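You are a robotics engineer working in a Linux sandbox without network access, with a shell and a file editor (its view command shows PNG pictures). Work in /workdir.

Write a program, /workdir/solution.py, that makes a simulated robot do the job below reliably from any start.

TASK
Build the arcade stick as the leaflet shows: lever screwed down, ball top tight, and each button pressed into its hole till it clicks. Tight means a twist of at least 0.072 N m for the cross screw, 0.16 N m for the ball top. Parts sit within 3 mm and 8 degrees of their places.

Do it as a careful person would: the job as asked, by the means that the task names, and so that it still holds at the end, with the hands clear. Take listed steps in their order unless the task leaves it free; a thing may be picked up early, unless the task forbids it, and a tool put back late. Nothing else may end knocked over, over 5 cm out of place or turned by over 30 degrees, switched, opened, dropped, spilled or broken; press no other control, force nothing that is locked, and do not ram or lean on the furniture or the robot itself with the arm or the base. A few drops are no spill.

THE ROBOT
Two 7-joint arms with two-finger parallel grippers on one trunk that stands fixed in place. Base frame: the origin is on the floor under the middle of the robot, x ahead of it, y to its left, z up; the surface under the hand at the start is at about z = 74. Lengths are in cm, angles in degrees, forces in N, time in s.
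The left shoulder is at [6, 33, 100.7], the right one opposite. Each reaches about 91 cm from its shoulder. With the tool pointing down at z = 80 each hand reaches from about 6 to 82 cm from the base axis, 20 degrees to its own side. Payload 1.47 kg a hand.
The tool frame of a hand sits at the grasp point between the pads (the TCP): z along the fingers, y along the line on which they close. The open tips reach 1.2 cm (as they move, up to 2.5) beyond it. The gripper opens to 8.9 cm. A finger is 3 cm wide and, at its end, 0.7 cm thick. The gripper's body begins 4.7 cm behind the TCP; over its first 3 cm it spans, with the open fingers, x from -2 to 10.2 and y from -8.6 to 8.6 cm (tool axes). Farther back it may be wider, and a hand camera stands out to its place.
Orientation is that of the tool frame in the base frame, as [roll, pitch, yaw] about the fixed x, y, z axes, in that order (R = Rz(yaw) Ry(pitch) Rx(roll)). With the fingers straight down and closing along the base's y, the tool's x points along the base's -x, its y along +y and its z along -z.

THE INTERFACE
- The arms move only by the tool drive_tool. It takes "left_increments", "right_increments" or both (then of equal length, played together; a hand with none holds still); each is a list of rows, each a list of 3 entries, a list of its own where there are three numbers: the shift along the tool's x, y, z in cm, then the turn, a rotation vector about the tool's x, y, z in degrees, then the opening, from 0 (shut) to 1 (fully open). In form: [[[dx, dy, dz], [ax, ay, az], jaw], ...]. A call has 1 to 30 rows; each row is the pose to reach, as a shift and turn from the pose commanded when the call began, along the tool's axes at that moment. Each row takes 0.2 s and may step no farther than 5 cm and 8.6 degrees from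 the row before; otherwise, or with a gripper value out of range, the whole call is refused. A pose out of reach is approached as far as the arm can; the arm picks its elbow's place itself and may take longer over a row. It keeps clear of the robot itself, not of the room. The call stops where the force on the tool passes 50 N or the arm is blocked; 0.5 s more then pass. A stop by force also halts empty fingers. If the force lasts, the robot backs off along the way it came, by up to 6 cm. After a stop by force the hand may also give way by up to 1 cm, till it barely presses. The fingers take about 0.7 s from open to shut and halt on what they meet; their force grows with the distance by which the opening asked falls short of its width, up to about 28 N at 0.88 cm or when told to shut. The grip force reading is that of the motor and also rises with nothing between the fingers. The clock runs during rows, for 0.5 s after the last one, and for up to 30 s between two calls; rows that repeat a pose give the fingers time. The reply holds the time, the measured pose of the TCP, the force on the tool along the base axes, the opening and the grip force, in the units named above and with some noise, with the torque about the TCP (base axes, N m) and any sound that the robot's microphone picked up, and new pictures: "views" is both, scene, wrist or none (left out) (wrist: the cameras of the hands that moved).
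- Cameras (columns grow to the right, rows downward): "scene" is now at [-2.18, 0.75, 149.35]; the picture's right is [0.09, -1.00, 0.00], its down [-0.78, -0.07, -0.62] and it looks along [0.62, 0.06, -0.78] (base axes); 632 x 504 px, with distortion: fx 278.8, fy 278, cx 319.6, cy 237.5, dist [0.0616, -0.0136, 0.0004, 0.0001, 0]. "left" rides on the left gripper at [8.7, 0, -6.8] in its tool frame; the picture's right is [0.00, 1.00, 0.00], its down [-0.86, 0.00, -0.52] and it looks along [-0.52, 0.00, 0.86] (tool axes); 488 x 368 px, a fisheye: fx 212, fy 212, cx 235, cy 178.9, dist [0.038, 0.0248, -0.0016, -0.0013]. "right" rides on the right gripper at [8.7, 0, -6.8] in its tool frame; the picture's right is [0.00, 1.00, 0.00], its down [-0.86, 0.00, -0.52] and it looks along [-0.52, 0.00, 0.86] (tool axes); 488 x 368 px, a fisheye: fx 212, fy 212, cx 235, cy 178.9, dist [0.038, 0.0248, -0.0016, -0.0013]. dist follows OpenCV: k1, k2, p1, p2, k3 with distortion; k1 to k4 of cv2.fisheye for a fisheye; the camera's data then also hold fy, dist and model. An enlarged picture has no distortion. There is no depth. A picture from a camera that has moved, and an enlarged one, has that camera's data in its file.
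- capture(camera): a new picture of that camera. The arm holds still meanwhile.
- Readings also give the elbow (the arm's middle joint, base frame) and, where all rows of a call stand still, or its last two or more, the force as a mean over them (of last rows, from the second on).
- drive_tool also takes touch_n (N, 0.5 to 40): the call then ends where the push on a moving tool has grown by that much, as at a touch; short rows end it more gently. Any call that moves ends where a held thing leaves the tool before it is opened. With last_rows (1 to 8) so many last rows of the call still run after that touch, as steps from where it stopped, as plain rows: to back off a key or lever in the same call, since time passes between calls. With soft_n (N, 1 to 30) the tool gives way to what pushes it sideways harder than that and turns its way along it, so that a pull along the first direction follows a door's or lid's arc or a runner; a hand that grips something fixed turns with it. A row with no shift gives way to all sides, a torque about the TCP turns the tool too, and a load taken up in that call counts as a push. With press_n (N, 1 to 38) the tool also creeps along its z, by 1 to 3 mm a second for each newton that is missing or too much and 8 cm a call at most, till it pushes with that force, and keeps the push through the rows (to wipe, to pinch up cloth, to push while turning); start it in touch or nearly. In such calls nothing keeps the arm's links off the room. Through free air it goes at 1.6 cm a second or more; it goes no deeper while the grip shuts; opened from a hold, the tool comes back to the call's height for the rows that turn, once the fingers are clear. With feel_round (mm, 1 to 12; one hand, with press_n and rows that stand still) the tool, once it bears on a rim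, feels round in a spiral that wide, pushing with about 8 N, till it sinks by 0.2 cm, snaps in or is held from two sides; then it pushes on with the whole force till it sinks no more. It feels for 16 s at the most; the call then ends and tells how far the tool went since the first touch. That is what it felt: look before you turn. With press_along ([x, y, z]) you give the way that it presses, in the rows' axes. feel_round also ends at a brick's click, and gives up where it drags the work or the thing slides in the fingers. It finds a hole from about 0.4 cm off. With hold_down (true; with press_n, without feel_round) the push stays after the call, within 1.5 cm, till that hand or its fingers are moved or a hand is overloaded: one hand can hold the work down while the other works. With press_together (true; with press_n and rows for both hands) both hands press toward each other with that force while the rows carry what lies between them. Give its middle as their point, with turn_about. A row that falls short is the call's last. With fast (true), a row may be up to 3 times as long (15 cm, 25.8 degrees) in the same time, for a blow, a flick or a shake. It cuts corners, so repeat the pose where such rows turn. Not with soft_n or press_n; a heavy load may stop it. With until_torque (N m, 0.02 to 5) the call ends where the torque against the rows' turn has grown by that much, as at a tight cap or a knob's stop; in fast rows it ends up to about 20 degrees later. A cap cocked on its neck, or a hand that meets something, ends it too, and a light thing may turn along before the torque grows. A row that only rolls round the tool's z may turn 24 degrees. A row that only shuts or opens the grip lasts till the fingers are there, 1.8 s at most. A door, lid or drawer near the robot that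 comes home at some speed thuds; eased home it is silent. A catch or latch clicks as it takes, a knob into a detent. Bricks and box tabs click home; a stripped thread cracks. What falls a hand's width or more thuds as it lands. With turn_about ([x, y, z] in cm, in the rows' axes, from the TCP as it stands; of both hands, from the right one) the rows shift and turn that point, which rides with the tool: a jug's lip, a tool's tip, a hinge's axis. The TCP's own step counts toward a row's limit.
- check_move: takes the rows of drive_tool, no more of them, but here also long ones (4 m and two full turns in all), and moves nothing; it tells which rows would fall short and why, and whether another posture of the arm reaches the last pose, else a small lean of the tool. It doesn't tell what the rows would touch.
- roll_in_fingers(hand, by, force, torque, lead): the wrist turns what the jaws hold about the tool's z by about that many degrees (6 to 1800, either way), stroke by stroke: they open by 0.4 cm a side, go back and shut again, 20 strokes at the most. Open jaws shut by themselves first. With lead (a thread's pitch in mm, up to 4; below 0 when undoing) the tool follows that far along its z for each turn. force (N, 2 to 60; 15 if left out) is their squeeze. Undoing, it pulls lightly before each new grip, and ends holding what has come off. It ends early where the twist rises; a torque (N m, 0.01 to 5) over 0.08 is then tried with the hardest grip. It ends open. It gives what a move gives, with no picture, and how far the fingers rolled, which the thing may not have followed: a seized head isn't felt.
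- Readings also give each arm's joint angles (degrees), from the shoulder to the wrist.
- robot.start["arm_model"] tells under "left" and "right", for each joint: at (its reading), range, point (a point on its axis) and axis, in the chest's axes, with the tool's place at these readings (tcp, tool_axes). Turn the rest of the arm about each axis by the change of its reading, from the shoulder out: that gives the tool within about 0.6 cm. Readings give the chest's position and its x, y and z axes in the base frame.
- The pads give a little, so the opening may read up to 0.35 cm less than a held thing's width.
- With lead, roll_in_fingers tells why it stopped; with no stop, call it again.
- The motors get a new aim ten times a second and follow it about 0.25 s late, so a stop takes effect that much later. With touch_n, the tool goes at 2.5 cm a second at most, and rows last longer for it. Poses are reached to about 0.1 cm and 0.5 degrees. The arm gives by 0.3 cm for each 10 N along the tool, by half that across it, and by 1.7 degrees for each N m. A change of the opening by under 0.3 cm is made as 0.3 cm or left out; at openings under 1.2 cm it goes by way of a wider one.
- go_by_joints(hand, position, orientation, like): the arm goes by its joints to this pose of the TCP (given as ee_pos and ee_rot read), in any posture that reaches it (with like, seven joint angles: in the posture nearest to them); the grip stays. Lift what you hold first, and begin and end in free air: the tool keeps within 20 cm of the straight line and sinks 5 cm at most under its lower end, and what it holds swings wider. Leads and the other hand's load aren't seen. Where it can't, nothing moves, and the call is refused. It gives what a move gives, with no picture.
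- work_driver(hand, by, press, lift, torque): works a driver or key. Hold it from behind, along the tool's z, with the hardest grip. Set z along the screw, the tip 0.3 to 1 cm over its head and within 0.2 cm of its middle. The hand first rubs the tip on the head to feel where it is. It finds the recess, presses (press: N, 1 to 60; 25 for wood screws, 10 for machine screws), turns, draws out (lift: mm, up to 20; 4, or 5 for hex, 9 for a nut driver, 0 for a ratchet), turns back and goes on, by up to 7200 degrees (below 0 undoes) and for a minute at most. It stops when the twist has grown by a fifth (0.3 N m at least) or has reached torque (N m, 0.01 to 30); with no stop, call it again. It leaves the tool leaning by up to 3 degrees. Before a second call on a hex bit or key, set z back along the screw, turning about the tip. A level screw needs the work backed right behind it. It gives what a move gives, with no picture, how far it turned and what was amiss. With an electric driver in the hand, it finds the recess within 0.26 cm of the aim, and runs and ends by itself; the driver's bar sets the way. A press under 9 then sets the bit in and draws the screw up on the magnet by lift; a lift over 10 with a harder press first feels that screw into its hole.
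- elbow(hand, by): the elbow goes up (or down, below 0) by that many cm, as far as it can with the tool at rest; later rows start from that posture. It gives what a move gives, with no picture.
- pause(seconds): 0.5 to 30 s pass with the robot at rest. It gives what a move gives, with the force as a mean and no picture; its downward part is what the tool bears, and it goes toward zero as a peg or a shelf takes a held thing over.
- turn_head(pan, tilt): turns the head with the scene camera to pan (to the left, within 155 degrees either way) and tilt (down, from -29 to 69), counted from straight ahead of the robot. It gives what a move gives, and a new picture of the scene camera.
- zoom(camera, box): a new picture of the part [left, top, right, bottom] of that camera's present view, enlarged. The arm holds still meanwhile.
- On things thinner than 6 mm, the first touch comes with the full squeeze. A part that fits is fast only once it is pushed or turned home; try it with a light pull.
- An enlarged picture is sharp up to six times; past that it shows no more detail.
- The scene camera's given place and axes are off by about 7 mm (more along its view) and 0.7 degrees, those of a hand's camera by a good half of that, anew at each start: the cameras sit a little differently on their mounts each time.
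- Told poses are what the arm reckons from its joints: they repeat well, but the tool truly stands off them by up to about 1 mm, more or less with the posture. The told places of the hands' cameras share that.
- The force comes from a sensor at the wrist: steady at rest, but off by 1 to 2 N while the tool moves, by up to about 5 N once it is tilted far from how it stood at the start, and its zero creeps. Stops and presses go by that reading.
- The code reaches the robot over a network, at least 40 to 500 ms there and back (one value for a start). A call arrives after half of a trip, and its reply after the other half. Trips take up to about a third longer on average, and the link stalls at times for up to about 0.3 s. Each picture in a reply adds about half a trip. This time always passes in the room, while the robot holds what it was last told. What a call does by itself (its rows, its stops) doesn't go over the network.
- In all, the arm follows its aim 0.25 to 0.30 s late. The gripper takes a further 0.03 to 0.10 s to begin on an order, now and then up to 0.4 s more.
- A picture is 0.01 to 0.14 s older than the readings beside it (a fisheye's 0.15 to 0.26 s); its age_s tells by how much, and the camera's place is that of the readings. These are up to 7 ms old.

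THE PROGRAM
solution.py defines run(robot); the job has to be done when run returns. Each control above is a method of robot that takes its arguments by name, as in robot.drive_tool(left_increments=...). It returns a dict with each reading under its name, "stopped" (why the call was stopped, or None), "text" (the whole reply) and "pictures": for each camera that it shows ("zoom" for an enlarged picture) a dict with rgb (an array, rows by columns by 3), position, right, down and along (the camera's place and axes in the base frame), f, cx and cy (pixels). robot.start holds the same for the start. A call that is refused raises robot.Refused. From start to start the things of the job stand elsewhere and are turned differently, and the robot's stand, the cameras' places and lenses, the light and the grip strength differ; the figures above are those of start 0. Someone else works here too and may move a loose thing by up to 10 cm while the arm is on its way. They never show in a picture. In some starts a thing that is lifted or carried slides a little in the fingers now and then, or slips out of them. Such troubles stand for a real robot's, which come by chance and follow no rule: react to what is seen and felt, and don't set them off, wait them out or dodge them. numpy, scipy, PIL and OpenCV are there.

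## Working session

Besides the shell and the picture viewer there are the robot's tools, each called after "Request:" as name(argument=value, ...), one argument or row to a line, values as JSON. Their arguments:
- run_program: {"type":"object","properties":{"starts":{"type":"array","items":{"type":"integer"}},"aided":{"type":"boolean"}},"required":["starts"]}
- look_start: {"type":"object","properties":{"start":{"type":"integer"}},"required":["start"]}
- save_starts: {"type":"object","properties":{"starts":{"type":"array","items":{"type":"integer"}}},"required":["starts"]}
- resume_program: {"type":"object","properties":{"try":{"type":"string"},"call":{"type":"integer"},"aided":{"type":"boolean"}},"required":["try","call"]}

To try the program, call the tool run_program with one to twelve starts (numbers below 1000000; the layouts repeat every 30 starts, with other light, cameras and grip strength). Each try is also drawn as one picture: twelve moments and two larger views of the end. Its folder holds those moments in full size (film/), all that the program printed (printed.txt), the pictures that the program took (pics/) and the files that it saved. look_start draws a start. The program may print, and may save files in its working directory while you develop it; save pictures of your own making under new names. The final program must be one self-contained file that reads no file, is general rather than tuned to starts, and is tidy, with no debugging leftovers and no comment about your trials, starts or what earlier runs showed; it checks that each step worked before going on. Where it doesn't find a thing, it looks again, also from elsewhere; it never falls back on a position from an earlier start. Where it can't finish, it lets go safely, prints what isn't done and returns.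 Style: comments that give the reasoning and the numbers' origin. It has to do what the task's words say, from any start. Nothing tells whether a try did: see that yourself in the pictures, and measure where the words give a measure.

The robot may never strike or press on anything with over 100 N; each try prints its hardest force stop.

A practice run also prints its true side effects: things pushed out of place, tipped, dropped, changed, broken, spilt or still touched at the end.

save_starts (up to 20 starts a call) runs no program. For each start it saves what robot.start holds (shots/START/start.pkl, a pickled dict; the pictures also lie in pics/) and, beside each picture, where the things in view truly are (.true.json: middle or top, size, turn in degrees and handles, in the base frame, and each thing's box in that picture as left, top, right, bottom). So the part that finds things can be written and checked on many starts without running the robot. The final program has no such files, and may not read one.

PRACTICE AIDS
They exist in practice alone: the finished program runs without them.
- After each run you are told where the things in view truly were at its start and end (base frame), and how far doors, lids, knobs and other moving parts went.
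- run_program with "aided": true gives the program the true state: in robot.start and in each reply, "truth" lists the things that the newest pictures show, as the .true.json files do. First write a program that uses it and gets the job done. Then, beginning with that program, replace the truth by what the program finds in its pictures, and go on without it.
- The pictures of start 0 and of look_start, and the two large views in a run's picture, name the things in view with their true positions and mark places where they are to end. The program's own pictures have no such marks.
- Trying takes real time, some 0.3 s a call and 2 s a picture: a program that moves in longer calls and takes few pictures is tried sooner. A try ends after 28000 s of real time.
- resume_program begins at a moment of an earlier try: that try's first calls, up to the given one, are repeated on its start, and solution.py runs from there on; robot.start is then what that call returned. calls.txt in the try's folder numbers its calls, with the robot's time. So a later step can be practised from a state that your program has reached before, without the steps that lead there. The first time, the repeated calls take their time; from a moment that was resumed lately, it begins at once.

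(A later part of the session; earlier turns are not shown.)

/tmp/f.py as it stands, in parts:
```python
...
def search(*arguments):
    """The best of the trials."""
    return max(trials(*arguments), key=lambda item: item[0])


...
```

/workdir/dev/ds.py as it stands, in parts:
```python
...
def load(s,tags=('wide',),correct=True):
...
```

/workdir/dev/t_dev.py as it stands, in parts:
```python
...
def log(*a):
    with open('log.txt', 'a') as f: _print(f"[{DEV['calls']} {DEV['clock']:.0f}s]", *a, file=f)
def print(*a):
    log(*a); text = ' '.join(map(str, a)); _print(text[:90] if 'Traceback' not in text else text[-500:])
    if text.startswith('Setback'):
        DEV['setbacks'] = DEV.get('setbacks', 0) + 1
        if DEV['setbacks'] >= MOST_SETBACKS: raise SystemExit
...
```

```bash
cd /workdir && python3 dev/sum.py 035 q | cut -c1-900; echo; awk '/STEP set_screw_in second/,0' runs/035_start135/log.txt | cut -c1-235 | head -42
```

```text
035_start130 [722 1312s] END real 1388 
   [720 1308s] The arcade stick is built.
035_start135 [803 1799s] END real 2084 set_lever_in:leverx4 drive_screw:secondx5 
   [497 1021s] Setback: the second screw could not be driven home. drive_screw:secondx6 
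   [664 1452s] Setback: the second screw could not be driven home. drive_screw:secondx5 
   [803 1799s] Setback: the driver does not sit in the fingers as it should.
035_start138 [744 1226s] END real 1371 put_washer_on:washerx4 
   [742 1221s] The arcade stick is built.
035_start139 [759 1276s] END real 1403 set_lever_in:leverx8 put_washer_on:washerx4 
   [757 1271s] The arcade stick is built.
035_start140 [753 1426s] END real 1475 put_washer_on:washerx4 set_button_in:greyx4 set_button_in:bluex4 
   [750 1418s] The arcade stick is built.
035_start141 [770 1364s] END real 1430 
   [181 298s] Setback: the first screw is not where it was. 
   [767 1358s] The arcade stick is built.
035_start142 [770 1343s] END real 1397 
   [768 1338s] The arcade stick is built.
035_start143 [687 1173s] END real 1146 set_lever_in:leverx12 
   [291 424s] Setback: the lever would not go in. 
   [351 513s]  survey ['case MISSING', 'red MISSING', 'ball MISSING', 'first screw MISSING', 'second screw MISSING'] 
   [351 513s] Setback: the case is nowhere to be seen. 
   [687 1173s] Setback: the left arm would come down on something.
held ball: n6 [0.91 0.93 0.95] med 0.95 | held button: n62 [0.73 0.84 0.84] med 0.91 | held driver: n38 [0.28 0.41 0.52] med 0.93 | held lever: n31 [0.7  0.71 0.71] med 0.76 | held screw: n32 [0.44 0.69 0.7 ] med 0.77 | held washer: n16 [0.83 0.86 0.91] med 0.94 | inspect ball: n12 [0.88 0.9  0.9 ] med 0.95 | inspect button: n14 [0.34 0.39 0.85] med 0.90 | inspect screw: n30 [0.31 0.38 0.39] med 0.48 | seat ball: n6 [0.92 0.94 0.94] med 0.94 | seat button: n48 [0.85 0.89 0.89] med 0.97 | seat lever: n8 [0.71 0.71 0.74] med 0.77 | seat screw: n16 [0.42 0.72 0.72] med 0.76 | seat washer: n7 [0.59 0.61 0.61] med 0.64 | sight ball: n42 [0.83 0.83 0.83] med 0.96 | sight block: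 n9 [0.98 1.   1.  ] med 1.00 | sight button: n52 [0.85 0.85 0.86] med 0.94 | sight case: n181 [0.87 0.88 0.89] med 0.99 | sight driver: n23 [0.54 0.58 0.61] med 0.76 | sight lever: n11 [0.75 0.77 0.8 ] med 0.88 | sight 

[363 570s] STEP set_screw_in second screw (real 531)
[369 582s]  sight l second screw #36 q 0.65 err [-0.01  0.03  0.05] tilt 80.0/80
[371 587s]   lower touch off [ 0.04 -0.05  0.11] F [ 0.2  0.1 -0.1]
[372 589s]  grip second screw l lean 0 reach 53 w 0.89 at [ 36.92 -10.61  76.51]
[377 595s]  sight l case #37 q 0.96 err [-0.04 -0.09  0.03] tilt 0.0/0 yaw 0.5
[387 611s]  held second screw #38 q 0.72 hold [-1.24 -0.02  2.09] z [-0.21  0.01 -0.98] err [-0.09 -0.14  0.04] tilt 12.3/12
[391 616s]  held second screw #39 q 0.73 hold [-1.2   0.02  2.17] z [-0.21  0.01 -0.98] err [-0.14 -0.01 -0.02] tilt 0.3/1
[395 618s]  sight l case #40 q 0.99 err [-0.11 -0.01 -0.03] tilt 0.0/0 yaw 0.5
[400 625s]   lower touch off [-0.07 -0.01  0.47] F [ 0.2 -0.1  0.4]
[405 631s]  seat second screw True h -0.15 #41 q 0.42 err [-0.11 -0.31 -1.11] tilt 0.0/36
[405 631s] STEP drive_screw first screw (real 597)
[409 636s]  sight l driver #42 q 0.76 err [-0.01 -0.01  0.01] tilt 0.0/0 tip [-0.11 -0.01  0.01] yaw -0.3
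[412 643s]  grip driver l lean 0 reach 48 w 4.2 at [54.17 31.51 94.27]
[419 653s]  held driver #44 q 0.82 hold [ 0.06  0.01 -0.03] z [-0.02  0.   -1.  ] err [ 0.07 -0.03  0.09] tilt 0.7/0 tip [ 0.13 -0.12  0.1 ] yaw 0.6
[423 656s]  sight l case #45 q 1.00 err [-0.03 -0.03 -0.13] tilt 0.0/0 yaw 0.7
[426 681s] work_driver | the twist has grown | click 0.0 | []
[427 682s] STEP drive_screw second screw (real 664)
[433 687s]  held driver #47 q 0.94 hold [0.04 0.03 0.08] z [-0.02  0.   -1.  ] err [0.04 0.01 0.02] tilt 0.2/0 tip [ 0.11 -0.12  0.02] yaw 0.1
[437 689s]  sight l case #48 q 1.00 err [-0.07  0.02 -0.16] tilt 0.0/0 yaw 0.3
[440 765s] work_driver | the bit has found no recess | None 0.0 | []
[447 770s]  held driver #50 q 0.93 hold [0.03 0.05 0.07] z [-0.02  0.   -1.  ] err [-0.02 -0.06 -0.02] tilt 0.3/0 tip [ 0.07 -0.13 -0.02] yaw 0.6
[451 772s]  sight l case #51 q 1.00 err [-0.07 -0.03 -0.18] tilt 0.0/0 yaw 0.3
[454 848s] work_driver | the bit has found no recess | None 0.0 | []
[461 852s]  held driver #53 q 0.93 hold [-0.01  0.08  0.12] z [-0.01  0.   -1.  ] err [-0.02 -0.01 -0.02] tilt 0.3/0 tip [ 0.05 -0.17 -0.02] yaw 0.2
[465 854s]  sight l case #54 q 1.00 err [-0.08  0.01 -0.18] tilt 0.0/0 yaw 0.3
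[468 902s] work_driver | the bit climbs out: the screw is home, or wants a harder push | None 0.0 | []
[475 907s]  held driver #56 q 0.94 hold [0.03 0.04 0.07] z [-0.02  0.   -1.  ] err [-0.01 -0.04 -0.09] tilt 0.5/1 tip [ 0.11 -0.12 -0.09] yaw 0.5
[479 909s]  sight l case #57 q 1.00 err [-0.12 -0.01 -0.19] tilt 0.0/0 yaw -0.2
[482 984s] work_driver | the bit has found no recess | None 0.0 | []
[489 988s]  held driver #59 q 0.96 hold [0.04 0.06 0.05] z [-0.02  0.   -1.  ] err [ 0.02 -0.07 -0.03] tilt 0.4/0 tip [ 0.06 -0.16 -0.03] yaw 0.6
[493 991s]  sight l case #60 q 1.00 err [-0.11 -0.01 -0.2 ] tilt 0.0/0 yaw -0.2
[496 1020s] work_driver | the bit climbs out: the screw is home, or wants a harder push | None 0.0 | []
[497 1021s] Setback: the second screw could not be driven home.
[503 1027s]  held driver #62 q 0.97 hold [-0.    0.05  0.05] z [-0.02  0.   -1.  ] err [-0.04 -0.05 -0.01] tilt 0.5/1 tip [ 0.06 -0.06 -0.01] yaw 0.1
[507 1030s]  sight l block #63 q 1.00 err [-0.02 -0.08 -0.02] tilt 0.0/0 yaw -0.1
[511 1045s]   lower free off [0.06 0.03 0.09] F [ 0.7 -0.3 -1.7]
[566 1109s]  sight l driver #64 q 0.93 err [ 0.13 -0.05  0.02] tilt 0.0/1 tip [ 0.33 -0.15  0.02] yaw -0.2
[576 1132s]  inspect red [ 45.54 -46.16  74.  ] True #65 q 0.90 err [ 0.06 -0.    0.03] tilt 0.0/0
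[586 1151s]  inspect ball [74.75 37.96 75.66] True #66 q 0.98 err [-0.05 -0.1   0.06] tilt 0.0/118
[586 1151s]  survey []
[590 1158s]  sight l driver #67 q 0.78 err [ 0.1  -0.06  0.06] tilt 0.0/1 tip [ 0.3  -0.16  0.06] yaw -0.0
[593 1165s]  grip driver l lean 0 reach 49 w 4.2 at [54.5  31.37 94.28]
```

```bash
cd /workdir && awk '/STEP set_lever_in/,0' runs/035_start143/log.txt | cut -c1-170 | head -14; grep -n -A7 "would not go in" runs/035_start143/log.txt | cut -c1-170;  tail -7 runs/035_start143/log.txt | cut -c1-170; grep -c " short " runs/035*/log.txt | tr '\n' ' '; grep -h "afar\|flipped\|short drive" runs/035*/log.txt | cut -c1-170
```

```text
[139 240s] STEP set_lever_in lever (real 227)
[143 245s]  sight l lever #8 q 0.91 err [-0.01  0.04  0.02] tilt 0.0/0 yaw 0.2
[146 252s]  grip lever l lean 0 reach 49 w 4.39 at [53.86 23.3  78.77]
[151 262s]  held lever #9 q 0.83 hold [-0.07 -0.01  2.33] z [ 0.01  0.   -1.  ] err [0.02 0.07 0.09] tilt 0.1/0 yaw 0.1
[155 265s]  sight l case #10 q 0.96 err [0.09 0.08 0.03] tilt 0.0/0 yaw 0.0
[158 271s]   lower touch off [0.03 0.07 2.14] F [ 0.6  1.5 -0.7]
[163 275s]  held lever #11 q 0.85 hold [-0.1  -0.02  2.39] z [ 0.02  0.   -1.  ] err [0.03 0.05 0.05] tilt 0.5/0 yaw 0.0
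[167 279s]  sight l case #12 q 0.95 err [0.09 0.06 0.04] tilt 0.0/0 yaw 0.0
[170 284s]   lower touch off [-0.03  0.08  2.11] F [ 0.3  1.  -1.2]
[175 288s]  held lever #13 q 0.87 hold [-0.1  -0.02  2.37] z [ 0.02  0.01 -1.  ] err [-0.02  0.05  0.08] tilt 0.3/1 yaw 0.0
[179 292s]  sight l case #14 q 0.95 err [0.1  0.05 0.02] tilt 0.0/0 yaw 0.0
[182 298s]   lower touch off [ 0.1  -0.08  2.3 ] F [ 0.3  0.3 -0.2]
[187 302s]  held lever #15 q 0.78 hold [-0.18 -0.03  2.71] z [ 0.03  0.   -1.  ] err [-0.01  0.12 -0.05] tilt 0.7/1 yaw 0.0
[191 305s]  sight l case #16 q 0.96 err [0.12 0.05 0.03] tilt 0.0/0 yaw -0.0
48:[291 424s] Setback: the lever would not go in.
49-[295 434s]   lower touch off [0.   0.01 0.16] F [ 0.5 -0.4 -0.1]
50-[297 438s]  set down [42.11 20.97 85.58]
51-[351 513s]  sight l driver #33 q 0.61 err [-0.06 -0.06  0.03] tilt 0.0/0 tip [-0.06 -0.06  0.03] yaw -0.4
52-[351 513s]  survey ['case MISSING', 'red MISSING', 'ball MISSING', 'first screw MISSING', 'second screw MISSING']
53-[351 513s] Setback: the case is nowhere to be seen.
54-[396 588s]  sight l driver #34 q 0.54 err [-0.05 -0.06  0.03] tilt 0.0/0 tip [-0.05 -0.06  0.03] yaw 0.2
55-[406 617s]  inspect red [72.56 -8.18 74.  ] True #35 q 0.94 err [-0.03 -0.11 -0.06] tilt 0.0/0
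[676 1151s]  sight l ball #78 q 0.98 err [-0.01 -0.04 -0.03] tilt 0.0/0
[682 1164s]  sight l ball #79 q 0.94 err [ 0.09 -0.02  0.01] tilt 0.0/0
[682 1164s]  circle True err [ 0.09 -0.02  0.01] tilt 0.0/0 0
[686 1171s]  sight l ball #80 q 0.85 err [ 0.01 -0.02  0.01] tilt 0.0/0
[687 1173s]  grip ball l lean 0 reach 66 w 5.0 at [71.77 37.16 81.25]
[687 1173s] Setback: the left arm would come down on something.
[687 1173s] END real 1146
runs/035_start130/log.txt:0 runs/035_start135/log.txt:0 runs/035_start138/log.txt:0 runs/035_start139/log.txt:0 runs/035_start140/log.txt:0 runs/035_start141/log.txt:0 runs/035_start142/log.txt:0 runs/035_start143/log.txt:0 [87 114s]  flipped right [  -0.7   10.9   14.9  126.8 -102.6   -5.4   92.7] [ 25.  55.  90.  -0. -42.   0.]
[86 109s]  flipped right [ -39.    25.7   71.4  130.2 -101.8   13.5   80.3] [ 37.  55.  90.   0. -43.   0.]
[217 405s]  flipped left [ -9.2  74.6  82.5 106.9 -71.2  65.1 -24.6] [-58.  57.  81. -13.  -8. -60.]
```

```bash
cd /workdir; cat > dev/lows.py <<'E'
import sys,glob,re
for d in sorted(sum((glob.glob(f'/workdir/runs/{r}*') for r in sys.argv[2:]),[])):
    step='';out=[];held=False
    for l in open(d+'/log.txt'):
        m=re.search(r'STEP (\S+) ?(.*?) ?\(real',l)
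        if m: step=m[1]; held=False; out+=['|'] if sys.argv[1] in step else []
        if ' held ' in l and '#' in l: held=True
        if ' grip ' in l and sys.argv[1] in step: out.append('L'+re.search(r'lean (\S+)',l)[1])
        m=re.search(r'lower (\w+) off \[(.*?)\]',l)
        if m and held and sys.argv[1] in step: out.append(m[2].split()[2]+('' if m[1]=='touch' else 'f')); held=False
        m=re.search(r'seat .* h (\S+) #\d+ q (\S+) .* tilt \S+/(\S+)',l)
        if m and sys.argv[1] in step: out.append(f'(h{m[1]} q{m[2]} t{m[3]})')
    print(d[-3:],' '.join(out))
E
for k in lever washer set_screw ball_on; do echo $k; python3 dev/lows.py $k 035; done; python3 dev/lows.py set_button 035_start140; python3 - <<'E'
import pickle,glob
T=pickle.load(open(sorted(glob.glob('/workdir/runs/035_start143/v*held_lever.pkl'))[0],'rb'))[-1]; print(T['joystick lever'])
E
```

```text
lever
130 | L0 0.01f (h0.08 q0.79 t0)
135 | L0 2.26 2.05 2.18 0.01f (h0.15 q0.81 t0)
138 | L0 0.f (h0.11 q0.77 t0)
139 | L0 2.2 2.23 2.34 2.04 2.11 2.07 2.18 -0.03f (h0.04 q0.74 t0)
140 | L0 0.02f (h0.08 q0.77 t0)
141 | L15 L0 0.01f (h0.12 q0.78 t0)
142 | L0 2.07 0.09f (h-0.01 q0.71 t0)
143 | L0 2.14 2.11 2.3 2.1 2.16 2.07 2. 1.89 2.05 2.07 2.1 2.04 L0 -0.04f (h0.04 q0.71 t0)
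washer
130 | L0 0.03f (h-0.02 q0.64 t0)
135 
138 | L0 0.99 1.01 1.12 0.05f (h-0.03 q0.75 t0)
139 | L0 1. 1.03 1.12 -0.01f (h-0.03 q0.61 t0)
140 | L0 1.02 1.12 2.05 0.01f (h0.07 q0.59 t0)
141 | L0 -0.03f (h0.01 q0.66 t0)
142 | L0 -0.05f (h-0.0 q0.61 t0)
143 | L0 -0.01f (h0.07 q0.68 t0)
set_screw
130 | L15 L0 -0.05f (h0.31 q0.72 t0) | L0 -0.05f (h0.47 q0.72 t0)
135 | L15 L0 0.09f (h0.51 q0.82 t0) | L0 0.47 (h-0.15 q0.42 t36)
138 | L45 L0 0.05f (h0.4 q0.77 t0) | L15 L0 -0.02f (h0.45 q0.85 t0)
139 | L0 -0.07f (h0.5 q0.78 t0) | L0 -0.04f (h0.54 q0.75 t0)
140 | L0 -0.01f (h0.47 q0.76 t0) | L15 L0 -0.06f (h0.47 q0.74 t0)
141 | L0 L0 0.05f (h0.42 q0.73 t0) | L0 0.03f (h0.47 q0.88 t0)
142 | L15 L0 -0.03f (h0.48 q0.75 t0) | L0 L0 -0.f (h0.6 q0.84 t0)
143 | L15 L0 0.06f (h0.45 q0.74 t0) | L0 L0 0.08f (h0.48 q0.80 t0)
ball_on
130 | L35 L-40 L0 0.27 (h0.09 q0.94 t0)
135 
138 | L0 0.22 (h0.06 q0.98 t0)
139 | L0 0.23 (h0.07 q0.92 t0)
140 | L0 0.26 (h0.09 q0.94 t0)
141 | L20 L-40 L0 0.24 (h0.04 q0.94 t0)
142 | L0 0.23 (h0.04 q0.94 t0)
143 | L0
140 | L10 0.43 (h0.02 q0.92 t0) | L0 0.53 0.49 0.71 0.03f (h0.06 q0.96 t0) | L0 0.44 (h0.1 q0.98 t0) | L0 0.45 (h0.09 q0.94 t0) | L0 0.45 0.44 (h0.11 q0.97 t0) | L0 0.53 0.52 0.55 0.44 (h0.13 q0.98 t0) | L0 -0.01f (h0.14 q0.99 t0) | L0 0.01f (h0.14 q0.95 t0)
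{'name': 'joystick lever', 'centre': [41.8, -1.5, 85.5], 'size': [4.4, 8.8, 7.4], 'yaw': -174.0, 'tilt': 0, 'foot_top_z': [81.8, 89.3]}
```

```bash
cd /workdir/dev; wc -l p?_*.py; cat p7_steps.py
```

```text
   472 p1_core.py
   325 p2_view.py
   148 p3_parts.py
   271 p4_find.py
   361 p5_bench.py
   319 p6_handling.py
   367 p7_steps.py
  2263 total


# ---------------------------------------------------------------- bringing the case within reach

# The driver stands on the left, and with it in its hand the left arm reaches 66 from its shoulder.
# Pressing a button takes an upright hand, which reaches 72. A little is kept in hand on both.
DRIVING_REACH, PRESSING_REACH = 64.5, 69.5
DRIVER_BERTH = 14       # the hand, turning the ball, sweeps 12 round the lever

# The case is pinched between a side of the square hole and the wall next to it, 1.6 deep.
PINCHES = ([Grip((-8, y, 0), (tip_reach(FULL_OPEN) - 1.6) * UP, FULL_OPEN, 7.26, (0, 180), (0, 8)) for y in (-5.37, 5.37)]
           + [Grip((-12.12, 0, 0), (tip_reach(6.4) - 1.6) * UP, 6.4, 4.76, (90, 270), (0, 8))])


def reach_to_spare(bench, origins, axes):
    """By how much all the work on the case would lie within reach, for each of these places of it."""
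    def gaps(points, place):
        return np.linalg.norm((origins[:, None] + np.array(points) @ axes.T - place)[..., :2], axis=2)

    holes = [hole for hole, _ in BUTTON_HOLES.values()]
    nearer = np.minimum(*(gaps(holes, hand.arm.shoulder) for hand in bench.hands))
    return np.min([DRIVING_REACH - gaps(SCREW_HOLES, bench.left.arm.shoulder).max(1), PRESSING_REACH - nearer.max(1),
                   gaps([SQUARE_HOLE], bench.middle('block'))[:, 0] - DRIVER_BERTH], 0)


def best_pinch(bench, shift, skip):
    """The grip, hand, lean and facing by which the case is best slid by `shift`; None if there is none."""
    best, way = -np.inf, None
    for grip in PINCHES:
        for hand in bench.hands:
            for lean in grip.leans:
                positions, tools = grip.poses(*bench.pose('case'), lean)
                merit = np.min([merits(hand, positions + share * shift, tools, grip.opening, grip.rise, skip=['case', *skip])
                                for share in np.linspace(0, 1, 4)], 0) - lean / 8 + 0.1 * grip.width
                if merit.max() > best:
                    best, way = merit.max(), (grip, hand, lean, merit.argmax())
    return way


def plan_slide(bench):
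    """The least slide that brings the case within reach, and the loose parts that lie in its way."""
    origin, axes = bench.pose('case')
    rim = rectangle(origin, CASE_LENGTH, CASE_WIDTH, axes, 14)[:, 0]
    rim = np.vstack([rim, origin + (np.array([(1, 1), (1, -1), (-1, 1), (-1, -1)]) * [CASE_LENGTH / 2, CASE_WIDTH / 2]) @ axes[:, :2].T])
    shifts = np.array([(x, y, 0) for x in range(-30, 7) for y in range(-20, 21)], float)
    shifts = shifts[(reach_to_spare(bench, origin + shifts, axes) > 1.5) & (shifts[:, 0] + rim[:, 0].min() > 30)]
    swept = rim + np.linspace(0, 1, 12)[:, None, None, None] * shifts[:, None]
    cost, in_way = np.linalg.norm(shifts, axis=1), {}
    for name, blocks in bench.room.items():
        if name != 'case':
            gaps = np.min([block.level_distance(swept).min(2) for block in blocks], 0)
            in_way[name] = gaps.min(0) < np.minimum(2.5, gaps[0] - 0.3)
            cost = cost + np.where(in_way[name], 10 if name in MOVING_GRIPS else np.inf, 0)     # a part to move costs as much as 10 cm
    for k in np.argsort(cost)[:12]:
        names = [name for name in in_way if in_way[name][k]]
        if cost[k] < np.inf and best_pinch(bench, shifts[k], names):
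            return shifts[k], names
    return None, []


def bring_case_within_reach(bench):
    for _ in range(3):
        origin, axes = bench.pose('case')
        if reach_to_spare(bench, origin[None], axes)[0] > 0:
            return
        shift, in_way = plan_slide(bench)
        if shift is None:
            return      # the margins are generous, so the work may still go where the case is
        for name in in_way:
            bench.room['path'] = [Block(origin + share * shift, TABLE, CASE_LENGTH, CASE_WIDTH, bearing(axes[:, 0]), 1.5)
                                  for share in np.linspace(0, 1, 5)]
            try:
                shunt(bench, name, bench.nearer_hand(bench.middle(name) + bench.seat(name)[0]))
            finally:
                del bench.room['path']
        way = best_pinch(bench, shift, ())
        if way is None:
            raise Failed('the case cannot be taken hold of')
        grip, hand = way[:2]
        close_on(bench, 'case', *way)
        start = hand.position
        hand.shift(shift, step=0.7)
        origin, axes = bench.pose('case')
        bench.put('case', origin + (hand.position - start) * [1, 1, 0], axes)
        hand.set_opening(grip.opening)
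        hand.shift(8 * UP * (level_gap(hand.position, hand.arm.shoulder) < 66) + 4 * UP)
        # The pinch is off the middle, so the case may have turned in it on the way.
        bench.sight(hand, 'case', span=4, focus=bench.seat('lever')[0] + 3 * UP)


# ---------------------------------------------------------------- the leaflet's steps

def on_case(bench, hand, point):
    """The two functions that `insert` needs for a mouth at this point of the case's frame."""
    def mouth():
        origin, axes = bench.pose('case')
        return origin + axes @ point, axes

    def aim():
        bench.sight(hand, 'case', focus=at_height(mouth()[0], CASE_TOP))
        return mouth()
    return mouth, aim


def fit_part(bench, name, mating, point):
    """Fetches a part and lowers it into the mouth at this point of the case. Returns the hand, still shut."""
    origin, axes = bench.pose('case')
    hand = fetch(bench, name, mating.targets(origin + axes @ point, axes))
    insert(bench, hand, mating, *on_case(bench, hand, point))
    return hand


def leave_seated(bench, hand):
    """Lets a part go, and checks that it has dropped into its seat."""
    name = hand.held.name
    let_go(hand, hand.held.grip.rise)
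    hand.set_opening(FULL_OPEN)
    if not bench.confirm(hand, name):
        raise Failed(f'the {name} has not dropped into its place')


def set_lever_in(bench, name):
    # The fingertips stand out 0.65 under the plate, so the lever drops by that much.
    leave_seated(bench, fit_part(bench, name, Mating(0, 2.3, 1.6, up=2.5, back=4, yaws=(0, 180)), SQUARE_HOLE))


def stand_screw_up(bench, hand):
    """Swings a screw from across the fingers to along them, by leaning its shank on a wall of the case.

    The head stays 0.7 above the case's edge and a shank's radius outside it, while the hand turns from
    a lean of 50 degrees to upright. The screw turns between the pads at about 4 N.
    """
    if bench.peer(hand, 'case'):
        bench.sight(hand, 'case')
    walls = [(np.array([side * CASE_LENGTH / 2, along, 0]), 90 - 90 * side) for side in (-1, 1) for along in range(-6, 7, 3)]
    walls += [(np.array([along, side * CASE_WIDTH / 2, 0]), 90 * side) for side in (-1, 1) for along in range(-12, 13, 3)]

    def pose(wall, lean, out, up):
        (point, angle), (origin, axes) = wall, bench.pose('case')
        tool = tool_axes(bearing(axes[:, 0]) + angle, lean)
        return origin + axes @ (point + out * heading(angle)) + up * UP - tool @ head, tool

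    head = hand.held.origin + hand.held.axes @ hand.held.grip.point
    merit = np.min([merits(hand, *map(np.array, zip(*(pose(wall, lean, 1.5, 0.7) for wall in walls))), hand.width, 3, skip=['case'])
                    for lean in (50, 25, 0)], 0)
    merit -= 0.01 * np.array([level_gap(pose(wall, 0, 0, 0)[0], hand.position) for wall in walls])
    wall = next((walls[k] for k in np.argsort(-merit)[:6] if merit[k] > -np.inf and hand.travel(*pose(walls[k], 50, 2.5, 3.5))), None)
    if wall is None:
        raise Failed('no wall of the case is free to stand the screw up on')
    held = hand.held

    def slant():
        return math.degrees(math.atan2(held.axes[0, 2], -held.axes[2, 2]))

    for gap in (0.25, 0.12, 0):
        head, lean = held.origin + held.axes @ held.grip.point, min(50, slant() - 15)
        hand.move(*pose(wall, lean, 1.6, 2), about=head)
        hand.move(*pose(wall, lean, 1.6, 0.7))
        hand.move(*pose(wall, lean, gap + 0.15, 0.7), step=0.3)
        hand.move(*pose(wall, 0, gap, 0.7), about=head)
        hand.move(*pose(wall, 0, 1.5, 0.7))
        hand.move(*pose(wall, 0, 1.5, 3.5))
        swing = turn([0, slant() - 10, 0])
        held.origin, held.axes = head + swing @ (held.origin - head), swing @ held.axes
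        bench.sight_held(hand)
        if slant() < 28:
            return
    raise Failed('the screw would not stand up in the fingers')


def set_screw_in(bench, name):
    point, (origin, axes) = SEATS[name], bench.pose('case')
    # The screw will be swung by about 75 degrees between the fingers, which the plan has to allow for.
    slanted = np.array([tipped(yaw, 75) for yaw in ALL_ROUND])
    hand = fetch(bench, name, Targets(origin + axes @ point + 0.8 * UP, slanted, 3.5))
    stand_screw_up(bench, hand)
    mouth, sight_case = on_case(bench, hand, point)

    def aim():
        hole, axes = sight_case()
        view = hand.camera.look(hole, 1.5)
        _, hole, _ = search(view, PLATE_HOLE, [(hole, axes)], 0.25, 0.02)
        hole, _, share = settle([view], PLATE_HOLE, hole, axes, 0.1 * LEVEL, [], (0.05, 0.03))
        return (hole, axes) if share > LEAST_SHARE else mouth()

    insert(bench, hand, Mating(-SCREW_LENGTH, 0.75, 0.14, up=1.6, back=0.8), mouth, aim)
    leave_seated(bench, hand)


def drive_screw(bench, name):
    # A screw that stands loose in its hole has the top of its head 0.95 above the plate.
    mating, point = Mating(0, 0, 0, up=1.6, back=0.8, yaws=range(0, 360, 30)), SEATS[name] + 0.95 * UP
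    origin, axes = bench.pose('case')
    hand = bench.left if bench.left.held else bench.right if bench.right.held else fetch(
        bench, 'driver', mating.targets(origin + axes @ point, axes))
    for nudge in 2.5 * NUDGES[1:6]:
        position, tool = line_up(bench, hand, mating, *on_case(bench, hand, point))
        position = position + nudge @ [heading(bearing(tool[:, 0]) + a) for a in (0, 90)]
        hand.move(position + 1.2 * UP, tool)
        hand.move(position + 0.7 * UP, tool)
        # The driver's own clutch lets go at 0.3 N m or more, well over the 0.072 that are asked for.
        hand.heard = ''
        reply = hand.read(bench.robot.work_driver(hand=hand.name, by=7200, press=12, lift=4))
        hand.move(at_height(hand.position, position[2] + 2.5), tool)
        if 'twist' in str(reply['stopped']) and 'click' in hand.heard:
            return
    raise Failed(f'the {name} could not be driven home')


def put_driver_back(bench):
    for hand in bench.hands:
        if hand.held and hand.held.name == 'driver':
            def mouth():
                origin, axes = bench.pose('block')
                return origin + BLOCK_HEIGHT * UP, axes

            def aim():
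                bench.sight(hand, 'block')
                return mouth()

            depth = TABLE + BLOCK_HEIGHT - DRIVER_TIP
            insert(bench, hand, Mating(0, depth + 0.1, depth - 0.5, up=2.5, back=2.5, yaws=(0, 180), force=9), mouth, aim)
            pose = hand.held.pose(hand)
            let_go(hand, 7)
            bench.put('driver', *pose)


SHAFT_TOP = SEATS['lever'] + LEVER_HEIGHT * UP


def put_washer_on(bench, name):
    # It is let go 1.6 above its seat, where leaning fingers still clear the screws' heads.
    leave_seated(bench, fit_part(bench, name, Mating(-0.2, 2.1, 1.4, up=2, back=3), SHAFT_TOP))


def grip_ball_on_shaft(bench):
    """Shuts a hand on the ball where the thread begins, which is 0.45 inside its hole. Returns the hand."""
    origin, axes = bench.pose('ball')
    if level_gap(origin, bench.seat('ball')[0]) < 0.5:
        way = best_way(bench, 'ball', FITTING_GRIPS['ball'], Targets(origin, np.array([tipped(yaw, 0) for yaw in ALL_ROUND]), 1.0))
        if way is None:
            raise Failed('the ball top cannot be reached on the shaft')
        close_on(bench, 'ball', *way)
        return way[1]
    try:
        hand = fit_part(bench, 'ball', Mating(-BALL_FLAT, 0.7, 0.28, up=2, back=3), SHAFT_TOP)
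    except WouldNotGoIn:
        # Its hole may lie askew, yet too low to be seen. A quarter turn brings it into view.
        free_hands(bench)
        turn_over(bench, 'ball', bench.nearer_hand(bench.middle('ball')), 85)
        raise
    hand.part_with()
    return hand


def screw_ball_on(bench, name):
    hand = grip_ball_on_shaft(bench)
    bench.forget(name)
    for _ in range(4):
        # 0.16 N m are asked for; the rest covers the error of the wrist's sensor.
        reply = hand.read(bench.robot.roll_in_fingers(hand=hand.name, by=1800, force=15, torque=0.25, lead=1.0))
        if 'twist' in str(reply['stopped']):
            break
    hand.set_opening(5)
    hand.shift(4.5 * UP)
    if 'twist' not in str(reply['stopped']) or not bench.confirm(hand, name):
        raise Failed('the ball top did not screw down')


def set_button_in(bench, name):
    # Its foot is rounded off by 0.4, so from about that depth on it finds its way. It is let go with the
    # fingertips 1 above the case, over the caps of its neighbours.
    leave_seated(bench, fit_part(bench, name, Mating(0, 0.8, 0.35, up=2, back=3, force=5), BUTTON_HOLES[name][0]))


def press_button(bench, name):
    cap = bench.seat(name)[0] + BUTTON_HEIGHT * UP
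    tools = np.array([tool_axes(facing) for facing in ALL_ROUND])
    positions = np.tile(cap + tip_reach(0) * UP, (len(tools), 1))
    options = [(merit - 0.02 * level_gap(hand.position, cap), hand, tool)
               for hand in bench.hands for merit, tool in zip(merits(hand, positions, tools, 0, 3), tools)]
    merit, hand, tool = max(options, key=lambda option: option[0])
    if merit == -np.inf:
        raise Failed(f'the {name} button is out of reach')
    hand.opening, hand.heard = 0, ''
    hand.go(positions[0] + 3 * UP, tool)
    hand.lower(positions[0] - 0.5 * UP, tool, slowly=1.2, touch_n=4)
    if not -0.45 < hand.position[2] - positions[0, 2] < 0.7:
        raise Failed(f'the {name} button is not under the fingers')
    # Push fits take up to about 35 N; the arm gives 0.3 cm for 10 N, so the last steps add 4 N each.
    for force in (15, 26, 33, 38, None, None):
        if 'snap' in hand.heard or 'click' in hand.heard:
            break
        if force:
            hand.hold(6, press_n=force)
        elif hand.force[2] < 42:
            hand.shift(-0.12 * UP)
    hand.shift(3 * UP)
    if 'snap' not in hand.heard and 'click' not in hand.heard:
        raise Failed(f'the {name} button did not click')


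# ---------------------------------------------------------------- the whole job

def free_hands(bench):
    """After a mishap: backs off, and puts away whatever is still held."""
    for hand in bench.hands:
        if hand.position[2] < 100:
            hand.shift(4 * UP, touch_n=10)
        if hand.held and abs(hand.width - hand.held.grip.width) > 0.5:
            hand.part_with()
        if hand.held and hand.held.name == 'driver':
            put_driver_back(bench)
        elif hand.held:
            if hand.held.name in SCREWS:
                hand.held.origin, hand.held.axes = hand.held.as_taken       # set on its tip, it lies down by itself
            set_down(bench, hand, resting_places(bench, hand.held.name, hand, hand.held.tilt))


SEATING_STEPS = (set_lever_in, set_screw_in, put_washer_on, set_button_in)


def persist(bench, step, *arguments):
    """Does a step. After a mishap it frees the hands, looks the table over again and starts the step anew."""
    mishap = None
    for _ in range(6):
        try:
            if mishap:
                try:
                    free_hands(bench)
                except Failed:
                    bench.survey()
                    free_hands(bench)
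                if step != Bench.survey:
                    bench.survey()
            if step in SEATING_STEPS and arguments[0] in bench.placed:
                return None     # it has fallen right into its place
            return step(bench, *arguments)
        except Failed as failure:
            mishap = failure
            print(f'Setback: {mishap}.')
    raise mishap


def run(robot):
    bench = Bench(robot)
    steps = [('find the parts', Bench.survey), ('bring the case within reach', bring_case_within_reach),
             ('set the lever in', set_lever_in, 'lever')]
    steps += [(f'set the {name} in', set_screw_in, name) for name in SCREWS]
    steps += [(f'drive the {name}', drive_screw, name) for name in SCREWS]
    steps += [('put the driver back', put_driver_back), ('put the washer on', put_washer_on, 'washer'),
              ('screw the ball top on', screw_ball_on, 'ball')]
    for name in BUTTON_HOLES:
        steps += [(f'set the {name} button in', set_button_in, name), (f'press the {name} button home', press_button, name)]
    try:
        while steps:
            persist(bench, *steps[0][1:])
            steps.pop(0)
        print('The arcade stick is built.')
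    except Failed:
        print('Not done: ' + '; '.join(step[0] for step in steps) + '.')
        try:
            free_hands(bench)
        except Failed as failure:
            print(f'Still in the hand: {failure}.')
    for hand in bench.hands:
        hand.rest()
```

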